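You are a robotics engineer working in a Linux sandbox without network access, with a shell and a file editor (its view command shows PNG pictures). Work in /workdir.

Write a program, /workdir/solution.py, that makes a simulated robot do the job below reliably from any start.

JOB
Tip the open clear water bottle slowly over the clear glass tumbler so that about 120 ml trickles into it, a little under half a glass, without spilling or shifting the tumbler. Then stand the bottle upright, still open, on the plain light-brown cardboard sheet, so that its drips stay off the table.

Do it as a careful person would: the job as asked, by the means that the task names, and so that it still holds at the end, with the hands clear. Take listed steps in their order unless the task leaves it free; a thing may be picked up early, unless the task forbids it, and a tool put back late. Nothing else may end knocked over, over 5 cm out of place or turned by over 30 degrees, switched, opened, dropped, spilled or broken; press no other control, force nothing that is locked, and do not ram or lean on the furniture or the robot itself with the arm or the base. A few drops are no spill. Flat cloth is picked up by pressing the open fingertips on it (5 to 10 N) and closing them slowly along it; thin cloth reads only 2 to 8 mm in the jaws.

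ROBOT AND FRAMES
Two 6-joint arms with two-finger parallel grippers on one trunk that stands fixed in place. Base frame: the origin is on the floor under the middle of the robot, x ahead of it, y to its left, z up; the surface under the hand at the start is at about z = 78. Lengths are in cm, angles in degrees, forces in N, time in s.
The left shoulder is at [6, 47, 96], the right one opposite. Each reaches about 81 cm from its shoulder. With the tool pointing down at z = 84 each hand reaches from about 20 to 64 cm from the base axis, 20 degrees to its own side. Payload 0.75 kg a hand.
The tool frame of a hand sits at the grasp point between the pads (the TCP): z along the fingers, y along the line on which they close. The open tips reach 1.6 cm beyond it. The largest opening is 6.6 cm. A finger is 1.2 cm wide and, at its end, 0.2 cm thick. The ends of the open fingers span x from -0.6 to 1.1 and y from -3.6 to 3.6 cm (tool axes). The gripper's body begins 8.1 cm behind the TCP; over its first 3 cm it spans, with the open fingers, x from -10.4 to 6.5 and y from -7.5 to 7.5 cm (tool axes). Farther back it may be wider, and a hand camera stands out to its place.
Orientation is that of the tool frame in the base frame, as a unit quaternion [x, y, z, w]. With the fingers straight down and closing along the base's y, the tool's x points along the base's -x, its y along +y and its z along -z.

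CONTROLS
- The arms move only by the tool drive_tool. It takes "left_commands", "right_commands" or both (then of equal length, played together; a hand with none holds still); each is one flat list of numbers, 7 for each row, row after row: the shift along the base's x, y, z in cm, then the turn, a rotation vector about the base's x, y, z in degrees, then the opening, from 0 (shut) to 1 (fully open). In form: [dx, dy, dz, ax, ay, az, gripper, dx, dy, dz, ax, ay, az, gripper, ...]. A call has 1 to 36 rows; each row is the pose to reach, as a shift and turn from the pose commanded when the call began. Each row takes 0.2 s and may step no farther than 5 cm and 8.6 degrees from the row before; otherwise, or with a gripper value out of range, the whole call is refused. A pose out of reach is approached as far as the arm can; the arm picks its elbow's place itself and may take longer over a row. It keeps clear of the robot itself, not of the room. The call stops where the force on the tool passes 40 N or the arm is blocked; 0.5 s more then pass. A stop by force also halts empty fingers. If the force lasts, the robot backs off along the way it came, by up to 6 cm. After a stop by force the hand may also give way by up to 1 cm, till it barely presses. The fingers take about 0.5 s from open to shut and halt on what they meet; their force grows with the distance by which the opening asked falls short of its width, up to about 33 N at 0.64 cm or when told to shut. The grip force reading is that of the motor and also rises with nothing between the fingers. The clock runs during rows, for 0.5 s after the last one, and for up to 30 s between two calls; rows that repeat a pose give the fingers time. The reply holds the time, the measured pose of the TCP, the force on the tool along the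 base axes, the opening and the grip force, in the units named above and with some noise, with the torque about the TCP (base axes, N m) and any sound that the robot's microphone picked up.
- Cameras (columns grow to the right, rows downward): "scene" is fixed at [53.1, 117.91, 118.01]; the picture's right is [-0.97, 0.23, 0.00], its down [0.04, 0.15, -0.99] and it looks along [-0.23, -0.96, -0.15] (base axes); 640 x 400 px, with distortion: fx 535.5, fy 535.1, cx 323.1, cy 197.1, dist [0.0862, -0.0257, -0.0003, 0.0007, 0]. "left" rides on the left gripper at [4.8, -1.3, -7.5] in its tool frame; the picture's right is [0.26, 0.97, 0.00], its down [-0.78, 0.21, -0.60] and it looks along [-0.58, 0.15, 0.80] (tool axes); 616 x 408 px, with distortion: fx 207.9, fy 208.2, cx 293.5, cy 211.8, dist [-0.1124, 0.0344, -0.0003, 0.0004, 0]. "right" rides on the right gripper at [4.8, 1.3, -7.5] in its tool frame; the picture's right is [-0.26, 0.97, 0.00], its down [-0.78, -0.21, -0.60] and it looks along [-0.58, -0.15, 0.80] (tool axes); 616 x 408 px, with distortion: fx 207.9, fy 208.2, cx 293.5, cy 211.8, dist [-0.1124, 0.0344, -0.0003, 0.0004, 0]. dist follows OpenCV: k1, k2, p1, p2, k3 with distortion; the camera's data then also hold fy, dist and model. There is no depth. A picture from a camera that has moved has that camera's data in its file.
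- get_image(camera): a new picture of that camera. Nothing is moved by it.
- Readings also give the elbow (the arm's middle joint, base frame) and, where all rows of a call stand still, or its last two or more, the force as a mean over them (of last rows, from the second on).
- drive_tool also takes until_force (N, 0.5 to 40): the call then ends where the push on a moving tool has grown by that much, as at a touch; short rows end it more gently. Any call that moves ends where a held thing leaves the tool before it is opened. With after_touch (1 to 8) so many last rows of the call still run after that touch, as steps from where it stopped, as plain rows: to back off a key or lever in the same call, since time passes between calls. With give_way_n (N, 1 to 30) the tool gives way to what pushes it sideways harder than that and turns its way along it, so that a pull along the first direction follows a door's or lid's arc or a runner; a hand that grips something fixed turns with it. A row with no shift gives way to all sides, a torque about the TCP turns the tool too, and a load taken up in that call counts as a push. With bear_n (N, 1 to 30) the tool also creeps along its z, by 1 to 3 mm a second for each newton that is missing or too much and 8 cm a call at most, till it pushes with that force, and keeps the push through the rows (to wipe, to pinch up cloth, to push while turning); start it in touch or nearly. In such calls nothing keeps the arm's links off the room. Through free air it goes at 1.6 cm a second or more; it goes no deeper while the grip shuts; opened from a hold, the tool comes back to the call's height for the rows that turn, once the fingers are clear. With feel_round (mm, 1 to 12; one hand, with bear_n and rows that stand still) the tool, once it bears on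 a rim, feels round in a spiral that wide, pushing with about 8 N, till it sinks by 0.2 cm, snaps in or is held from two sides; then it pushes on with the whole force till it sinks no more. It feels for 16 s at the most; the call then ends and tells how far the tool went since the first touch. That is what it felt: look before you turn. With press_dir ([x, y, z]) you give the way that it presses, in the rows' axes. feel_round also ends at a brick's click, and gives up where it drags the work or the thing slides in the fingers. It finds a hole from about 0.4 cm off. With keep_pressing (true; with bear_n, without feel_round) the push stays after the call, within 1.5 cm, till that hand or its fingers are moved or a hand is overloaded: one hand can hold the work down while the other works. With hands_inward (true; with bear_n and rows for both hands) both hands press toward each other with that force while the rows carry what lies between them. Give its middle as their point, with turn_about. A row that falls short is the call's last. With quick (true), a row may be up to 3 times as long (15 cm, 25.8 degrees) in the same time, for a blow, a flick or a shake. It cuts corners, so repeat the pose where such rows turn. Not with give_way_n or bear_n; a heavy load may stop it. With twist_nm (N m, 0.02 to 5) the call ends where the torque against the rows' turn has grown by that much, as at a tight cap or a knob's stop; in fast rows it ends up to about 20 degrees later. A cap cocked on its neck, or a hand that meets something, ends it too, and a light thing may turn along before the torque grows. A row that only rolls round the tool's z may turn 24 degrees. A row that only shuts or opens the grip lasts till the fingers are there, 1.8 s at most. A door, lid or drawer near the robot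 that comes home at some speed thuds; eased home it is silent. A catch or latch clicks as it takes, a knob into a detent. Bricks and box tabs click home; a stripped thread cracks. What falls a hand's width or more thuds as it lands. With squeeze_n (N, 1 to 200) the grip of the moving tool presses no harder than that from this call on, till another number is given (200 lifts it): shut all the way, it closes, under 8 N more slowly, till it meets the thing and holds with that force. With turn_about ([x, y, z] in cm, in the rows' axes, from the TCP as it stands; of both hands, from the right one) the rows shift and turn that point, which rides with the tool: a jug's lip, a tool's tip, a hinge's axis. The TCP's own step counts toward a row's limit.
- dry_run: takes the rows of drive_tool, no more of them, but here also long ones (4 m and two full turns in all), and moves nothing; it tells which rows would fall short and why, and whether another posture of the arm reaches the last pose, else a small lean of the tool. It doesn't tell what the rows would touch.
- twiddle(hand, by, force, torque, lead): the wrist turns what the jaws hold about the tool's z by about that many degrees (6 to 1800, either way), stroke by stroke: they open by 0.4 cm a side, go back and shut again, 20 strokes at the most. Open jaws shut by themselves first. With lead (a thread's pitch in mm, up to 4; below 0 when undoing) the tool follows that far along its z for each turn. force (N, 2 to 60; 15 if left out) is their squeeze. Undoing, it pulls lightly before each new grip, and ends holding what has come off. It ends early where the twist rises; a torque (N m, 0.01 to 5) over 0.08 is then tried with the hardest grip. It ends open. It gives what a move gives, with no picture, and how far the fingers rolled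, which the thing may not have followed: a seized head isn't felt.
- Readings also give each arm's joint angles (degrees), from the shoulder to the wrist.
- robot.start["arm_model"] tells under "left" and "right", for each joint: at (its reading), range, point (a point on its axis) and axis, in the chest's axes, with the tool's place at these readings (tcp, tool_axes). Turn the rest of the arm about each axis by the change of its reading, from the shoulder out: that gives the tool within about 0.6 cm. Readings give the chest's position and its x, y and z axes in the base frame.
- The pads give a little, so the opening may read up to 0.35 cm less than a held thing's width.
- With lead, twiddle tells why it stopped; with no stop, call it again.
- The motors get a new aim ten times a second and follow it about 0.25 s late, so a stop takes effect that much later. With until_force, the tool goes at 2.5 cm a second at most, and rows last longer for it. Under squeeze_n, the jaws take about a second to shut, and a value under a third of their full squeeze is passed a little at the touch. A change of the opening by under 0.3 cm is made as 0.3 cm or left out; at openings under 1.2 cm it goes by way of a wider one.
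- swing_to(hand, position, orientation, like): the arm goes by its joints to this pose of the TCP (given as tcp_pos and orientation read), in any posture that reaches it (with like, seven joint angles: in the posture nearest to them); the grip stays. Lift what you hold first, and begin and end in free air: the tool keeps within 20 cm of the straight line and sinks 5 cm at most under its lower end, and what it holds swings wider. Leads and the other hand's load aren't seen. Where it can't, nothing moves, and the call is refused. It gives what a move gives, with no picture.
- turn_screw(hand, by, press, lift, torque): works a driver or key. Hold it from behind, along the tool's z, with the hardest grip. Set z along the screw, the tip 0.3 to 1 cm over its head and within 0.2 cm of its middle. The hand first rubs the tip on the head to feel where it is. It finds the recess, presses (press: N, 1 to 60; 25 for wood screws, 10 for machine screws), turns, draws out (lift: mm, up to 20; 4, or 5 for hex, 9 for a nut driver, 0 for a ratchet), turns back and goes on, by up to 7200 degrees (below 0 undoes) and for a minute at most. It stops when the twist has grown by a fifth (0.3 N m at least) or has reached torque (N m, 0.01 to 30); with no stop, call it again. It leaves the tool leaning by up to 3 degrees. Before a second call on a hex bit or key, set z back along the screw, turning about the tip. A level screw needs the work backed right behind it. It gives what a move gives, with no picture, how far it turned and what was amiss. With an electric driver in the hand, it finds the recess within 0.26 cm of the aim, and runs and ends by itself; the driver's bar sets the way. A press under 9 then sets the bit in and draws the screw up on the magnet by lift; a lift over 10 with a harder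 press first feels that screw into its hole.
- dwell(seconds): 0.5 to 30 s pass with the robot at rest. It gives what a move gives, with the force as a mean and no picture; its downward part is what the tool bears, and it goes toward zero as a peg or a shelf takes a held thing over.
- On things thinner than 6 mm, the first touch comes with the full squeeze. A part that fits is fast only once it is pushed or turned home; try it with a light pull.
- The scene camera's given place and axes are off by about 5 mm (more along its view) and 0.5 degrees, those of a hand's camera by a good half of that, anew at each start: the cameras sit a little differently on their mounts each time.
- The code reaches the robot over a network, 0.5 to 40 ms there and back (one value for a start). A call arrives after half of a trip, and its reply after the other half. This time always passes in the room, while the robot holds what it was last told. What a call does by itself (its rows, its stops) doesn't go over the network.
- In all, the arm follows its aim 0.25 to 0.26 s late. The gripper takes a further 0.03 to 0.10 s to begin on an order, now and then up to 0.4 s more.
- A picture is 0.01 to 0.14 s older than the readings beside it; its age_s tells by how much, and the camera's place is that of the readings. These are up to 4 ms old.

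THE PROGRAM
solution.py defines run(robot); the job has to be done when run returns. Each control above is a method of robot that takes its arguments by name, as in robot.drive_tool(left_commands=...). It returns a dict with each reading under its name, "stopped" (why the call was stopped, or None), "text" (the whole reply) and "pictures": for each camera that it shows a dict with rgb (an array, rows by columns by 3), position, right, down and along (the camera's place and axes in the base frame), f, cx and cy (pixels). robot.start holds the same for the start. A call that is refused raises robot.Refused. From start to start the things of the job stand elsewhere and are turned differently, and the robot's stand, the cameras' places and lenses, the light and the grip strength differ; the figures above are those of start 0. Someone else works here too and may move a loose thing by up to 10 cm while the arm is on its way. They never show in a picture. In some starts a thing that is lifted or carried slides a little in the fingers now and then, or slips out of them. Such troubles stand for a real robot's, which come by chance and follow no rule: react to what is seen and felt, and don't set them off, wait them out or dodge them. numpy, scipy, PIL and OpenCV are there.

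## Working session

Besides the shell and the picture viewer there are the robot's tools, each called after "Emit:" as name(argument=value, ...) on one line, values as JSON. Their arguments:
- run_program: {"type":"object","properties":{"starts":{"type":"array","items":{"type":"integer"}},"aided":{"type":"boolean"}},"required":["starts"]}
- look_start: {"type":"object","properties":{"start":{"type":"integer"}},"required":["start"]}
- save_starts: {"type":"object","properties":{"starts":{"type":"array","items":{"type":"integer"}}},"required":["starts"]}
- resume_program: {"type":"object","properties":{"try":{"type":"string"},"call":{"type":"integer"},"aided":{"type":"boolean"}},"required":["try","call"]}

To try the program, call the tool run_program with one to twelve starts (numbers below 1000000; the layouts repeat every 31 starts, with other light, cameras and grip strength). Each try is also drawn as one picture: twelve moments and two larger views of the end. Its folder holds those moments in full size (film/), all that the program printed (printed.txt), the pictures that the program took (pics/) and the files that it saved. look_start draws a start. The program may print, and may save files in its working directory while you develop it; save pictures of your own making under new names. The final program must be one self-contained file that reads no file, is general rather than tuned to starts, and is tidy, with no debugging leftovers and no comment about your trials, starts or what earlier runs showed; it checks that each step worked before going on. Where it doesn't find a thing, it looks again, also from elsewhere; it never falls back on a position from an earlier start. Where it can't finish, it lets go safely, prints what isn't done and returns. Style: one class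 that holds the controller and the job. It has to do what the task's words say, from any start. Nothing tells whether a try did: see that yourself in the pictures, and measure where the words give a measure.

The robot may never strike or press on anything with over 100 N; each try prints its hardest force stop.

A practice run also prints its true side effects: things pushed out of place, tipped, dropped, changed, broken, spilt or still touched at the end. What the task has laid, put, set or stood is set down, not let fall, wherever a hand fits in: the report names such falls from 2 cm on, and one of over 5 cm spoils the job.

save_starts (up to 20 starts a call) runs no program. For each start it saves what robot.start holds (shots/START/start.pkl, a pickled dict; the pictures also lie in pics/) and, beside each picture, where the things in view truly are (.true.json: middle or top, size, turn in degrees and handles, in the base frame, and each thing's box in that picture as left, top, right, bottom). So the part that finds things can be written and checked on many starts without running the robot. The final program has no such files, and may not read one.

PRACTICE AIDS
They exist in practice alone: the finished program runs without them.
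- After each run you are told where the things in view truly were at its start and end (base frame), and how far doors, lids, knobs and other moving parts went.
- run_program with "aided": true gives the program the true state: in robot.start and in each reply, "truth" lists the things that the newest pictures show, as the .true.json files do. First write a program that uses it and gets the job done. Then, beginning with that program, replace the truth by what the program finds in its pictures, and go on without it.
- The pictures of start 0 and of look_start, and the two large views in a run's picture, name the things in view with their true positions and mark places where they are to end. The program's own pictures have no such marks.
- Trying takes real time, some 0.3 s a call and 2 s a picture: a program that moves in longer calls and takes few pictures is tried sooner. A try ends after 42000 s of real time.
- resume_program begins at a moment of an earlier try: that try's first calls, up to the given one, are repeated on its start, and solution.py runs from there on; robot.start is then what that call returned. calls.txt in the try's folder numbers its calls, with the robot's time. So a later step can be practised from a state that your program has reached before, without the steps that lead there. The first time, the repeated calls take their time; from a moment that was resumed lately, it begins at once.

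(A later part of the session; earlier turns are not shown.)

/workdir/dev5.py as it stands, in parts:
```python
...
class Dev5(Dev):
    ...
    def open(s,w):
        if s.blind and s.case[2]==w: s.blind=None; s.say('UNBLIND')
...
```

View /workdir/view/a.png

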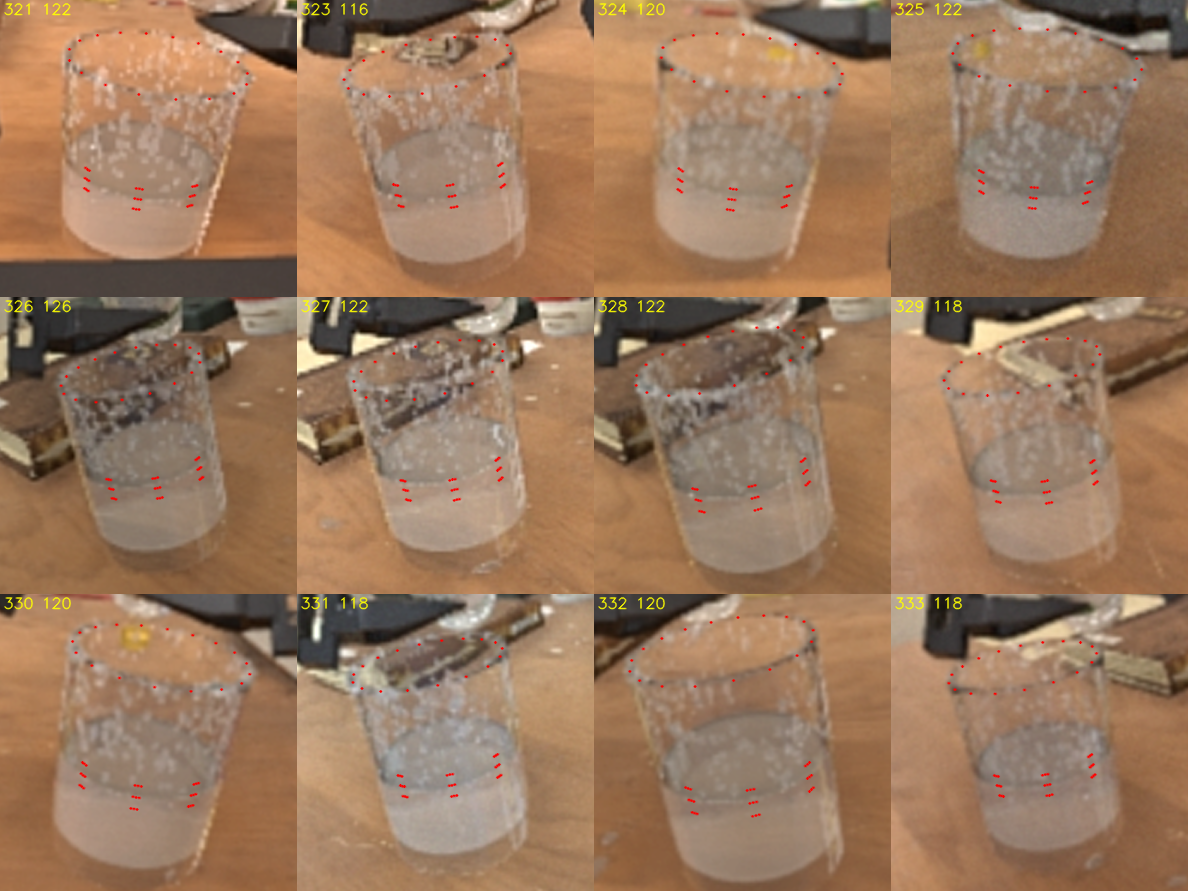

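View /workdir/runs/058_start326/film.png

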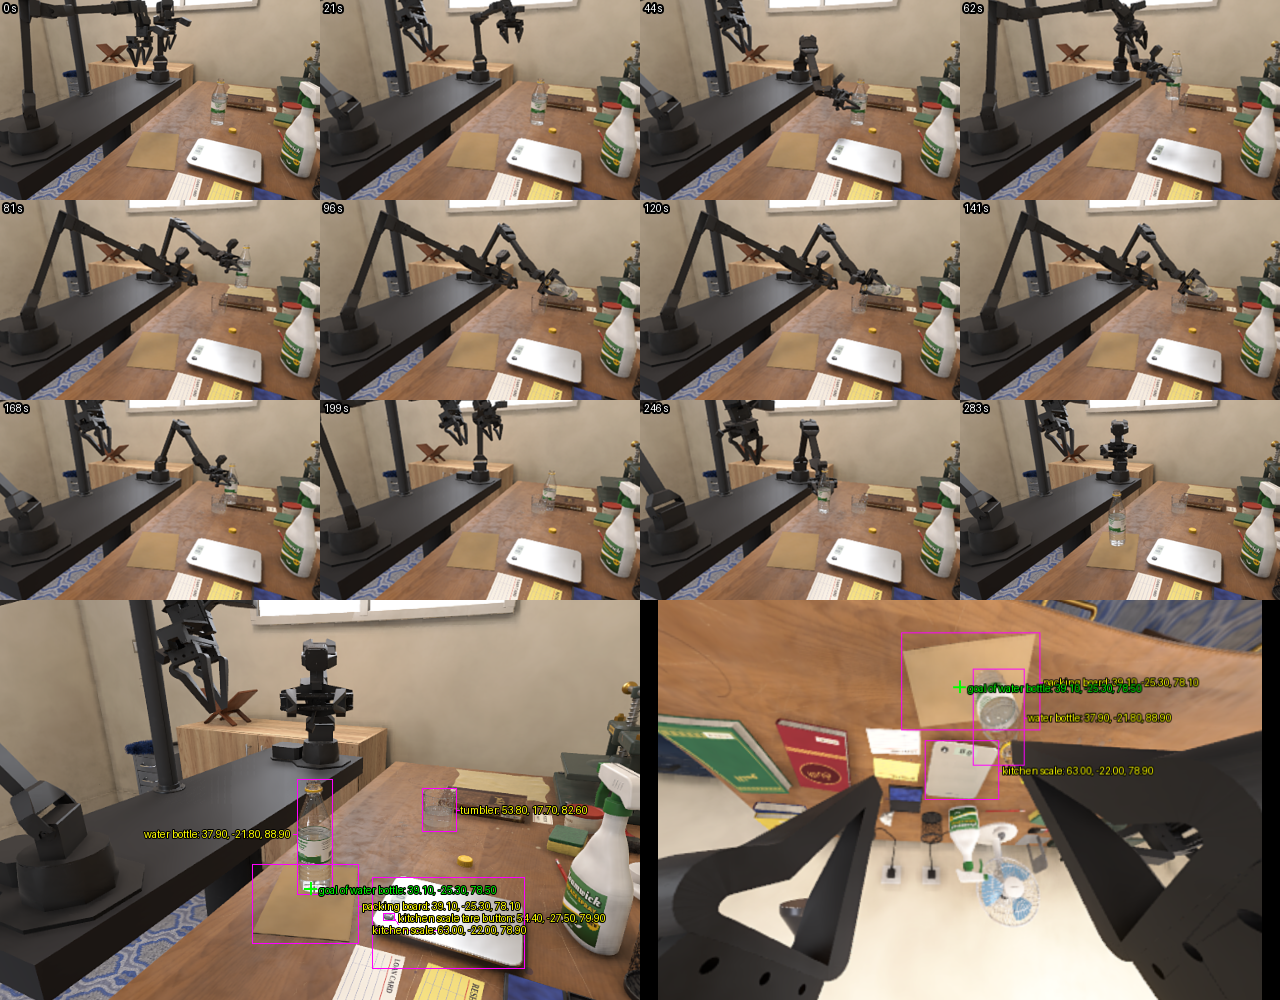

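```bash
cd /workdir; cat > t94.py <<'E'
# the holding hand's pictures of an unaided try, with times
import sys,glob,os,cv2,numpy as np
rows=[]
for run,hand,a,b in [('058_start326','left',40,185),('058_start324','right',28,200),('058_start328','left',30,340)]:
    d='/workdir/runs/'+run
    ts=[float(l.split()[1]) for l in open(d+'/calls.txt') if 'get_image' in l]
    fs=sorted((f for f in glob.glob(d+'/pics/*.png') if not os.path.basename(f).startswith('000')),key=lambda f:int(os.path.basename(f).split('_')[0]))[-len(ts):]
    sel=[(t,f) for t,f in zip(ts,fs) if a<t<b and hand in os.path.basename(f)]
    print(run,[int(t) for t,f in sel])
    sel=[sel[i] for i in np.unique(np.linspace(0,len(sel)-1,18).astype(int))]
    for t,f in sel:
        im=cv2.resize(cv2.imread(f)[:,110:500],(150,157),interpolation=cv2.INTER_AREA); cv2.putText(im,f'{run[-3:]} {t:.0f}s',(2,12),0,.42,(0,0,255),1,cv2.LINE_AA); rows.append(im)
    while len(rows)%9: rows.append(rows[0]*0)
cv2.imwrite('/workdir/view/c.png',np.vstack([np.hstack(rows[i:i+9]) for i in range(0,len(rows),9)]))
E
python3 t94.py
```

```text
058_start326 [41, 42, 47, 48, 56, 59, 62, 64, 68, 70, 74, 77, 94, 152, 160, 164, 169]
058_start324 [32, 34, 36, 37, 38, 40, 42, 46, 50, 51, 53, 88, 90, 93, 97, 101, 114, 117, 118, 120, 121, 122, 124, 128, 129, 136, 152, 165, 167, 169, 173]
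058_start328 [31, 32, 38, 39, 52, 55, 58, 60, 63, 65, 68, 71, 73, 88, 94, 96, 98, 101, 103, 106, 107, 110, 113, 116, 145, 148, 162, 164, 166, 167, 169, 170, 172, 176, 178, 191, 194, 197, 199, 202, 204, 207, 209, 211, 231, 247, 249, 252, 254, 257, 258, 261, 263, 266, 268, 272, 299, 302, 316, 319, 321, 322, 323, 325, 326, 331, 333]
```

View /workdir/view/c.png

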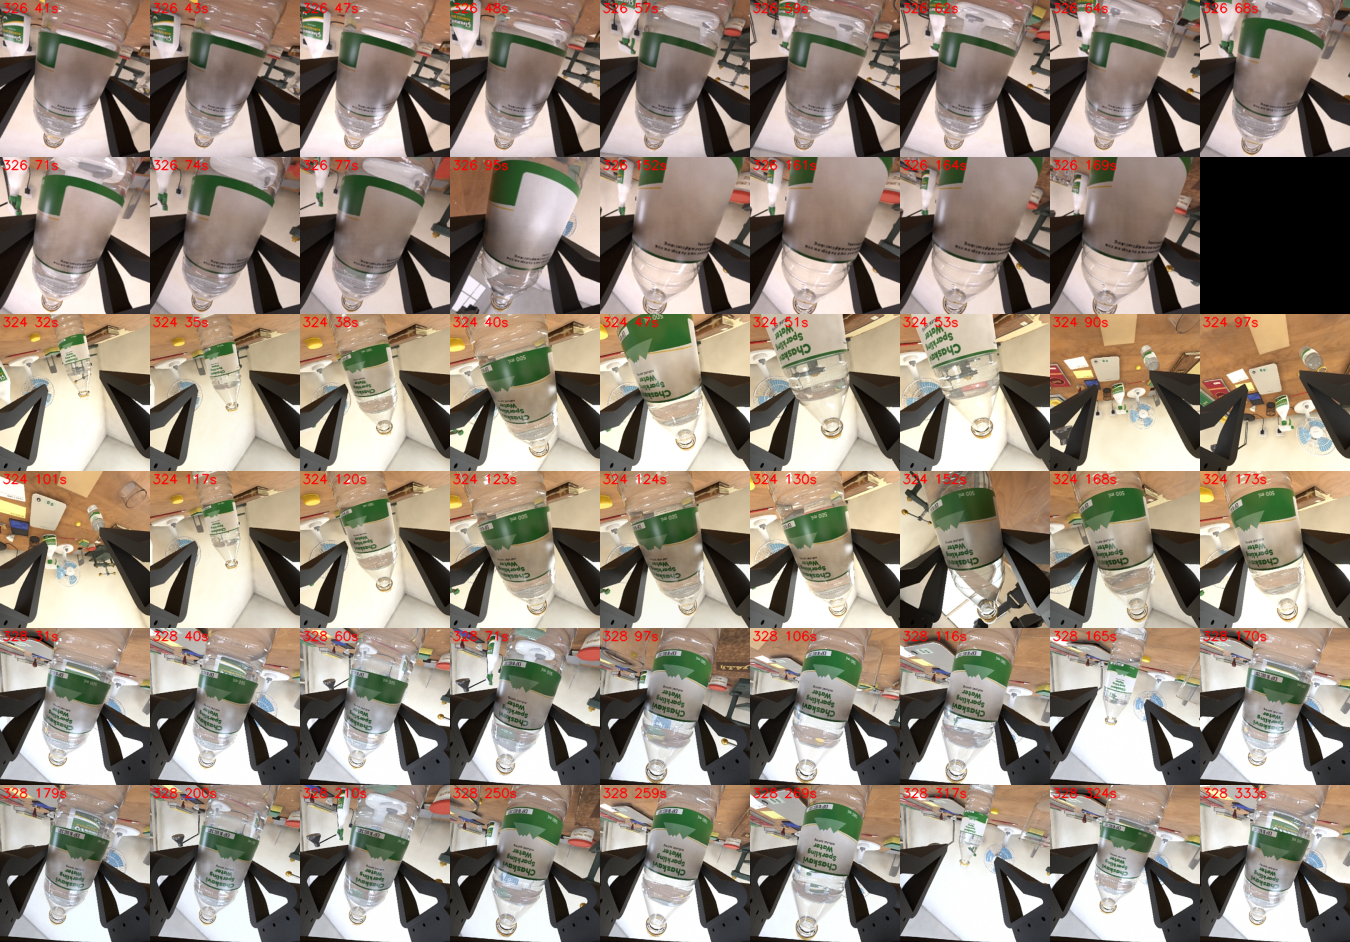

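```bash
cd /workdir && cmp solution.py final_v8.py && cmp solution.py runs/058_start333/solution.py && python3 -c "import solution; print('final file in place', callable(solution.run))"
```

```text
final file in place True
```

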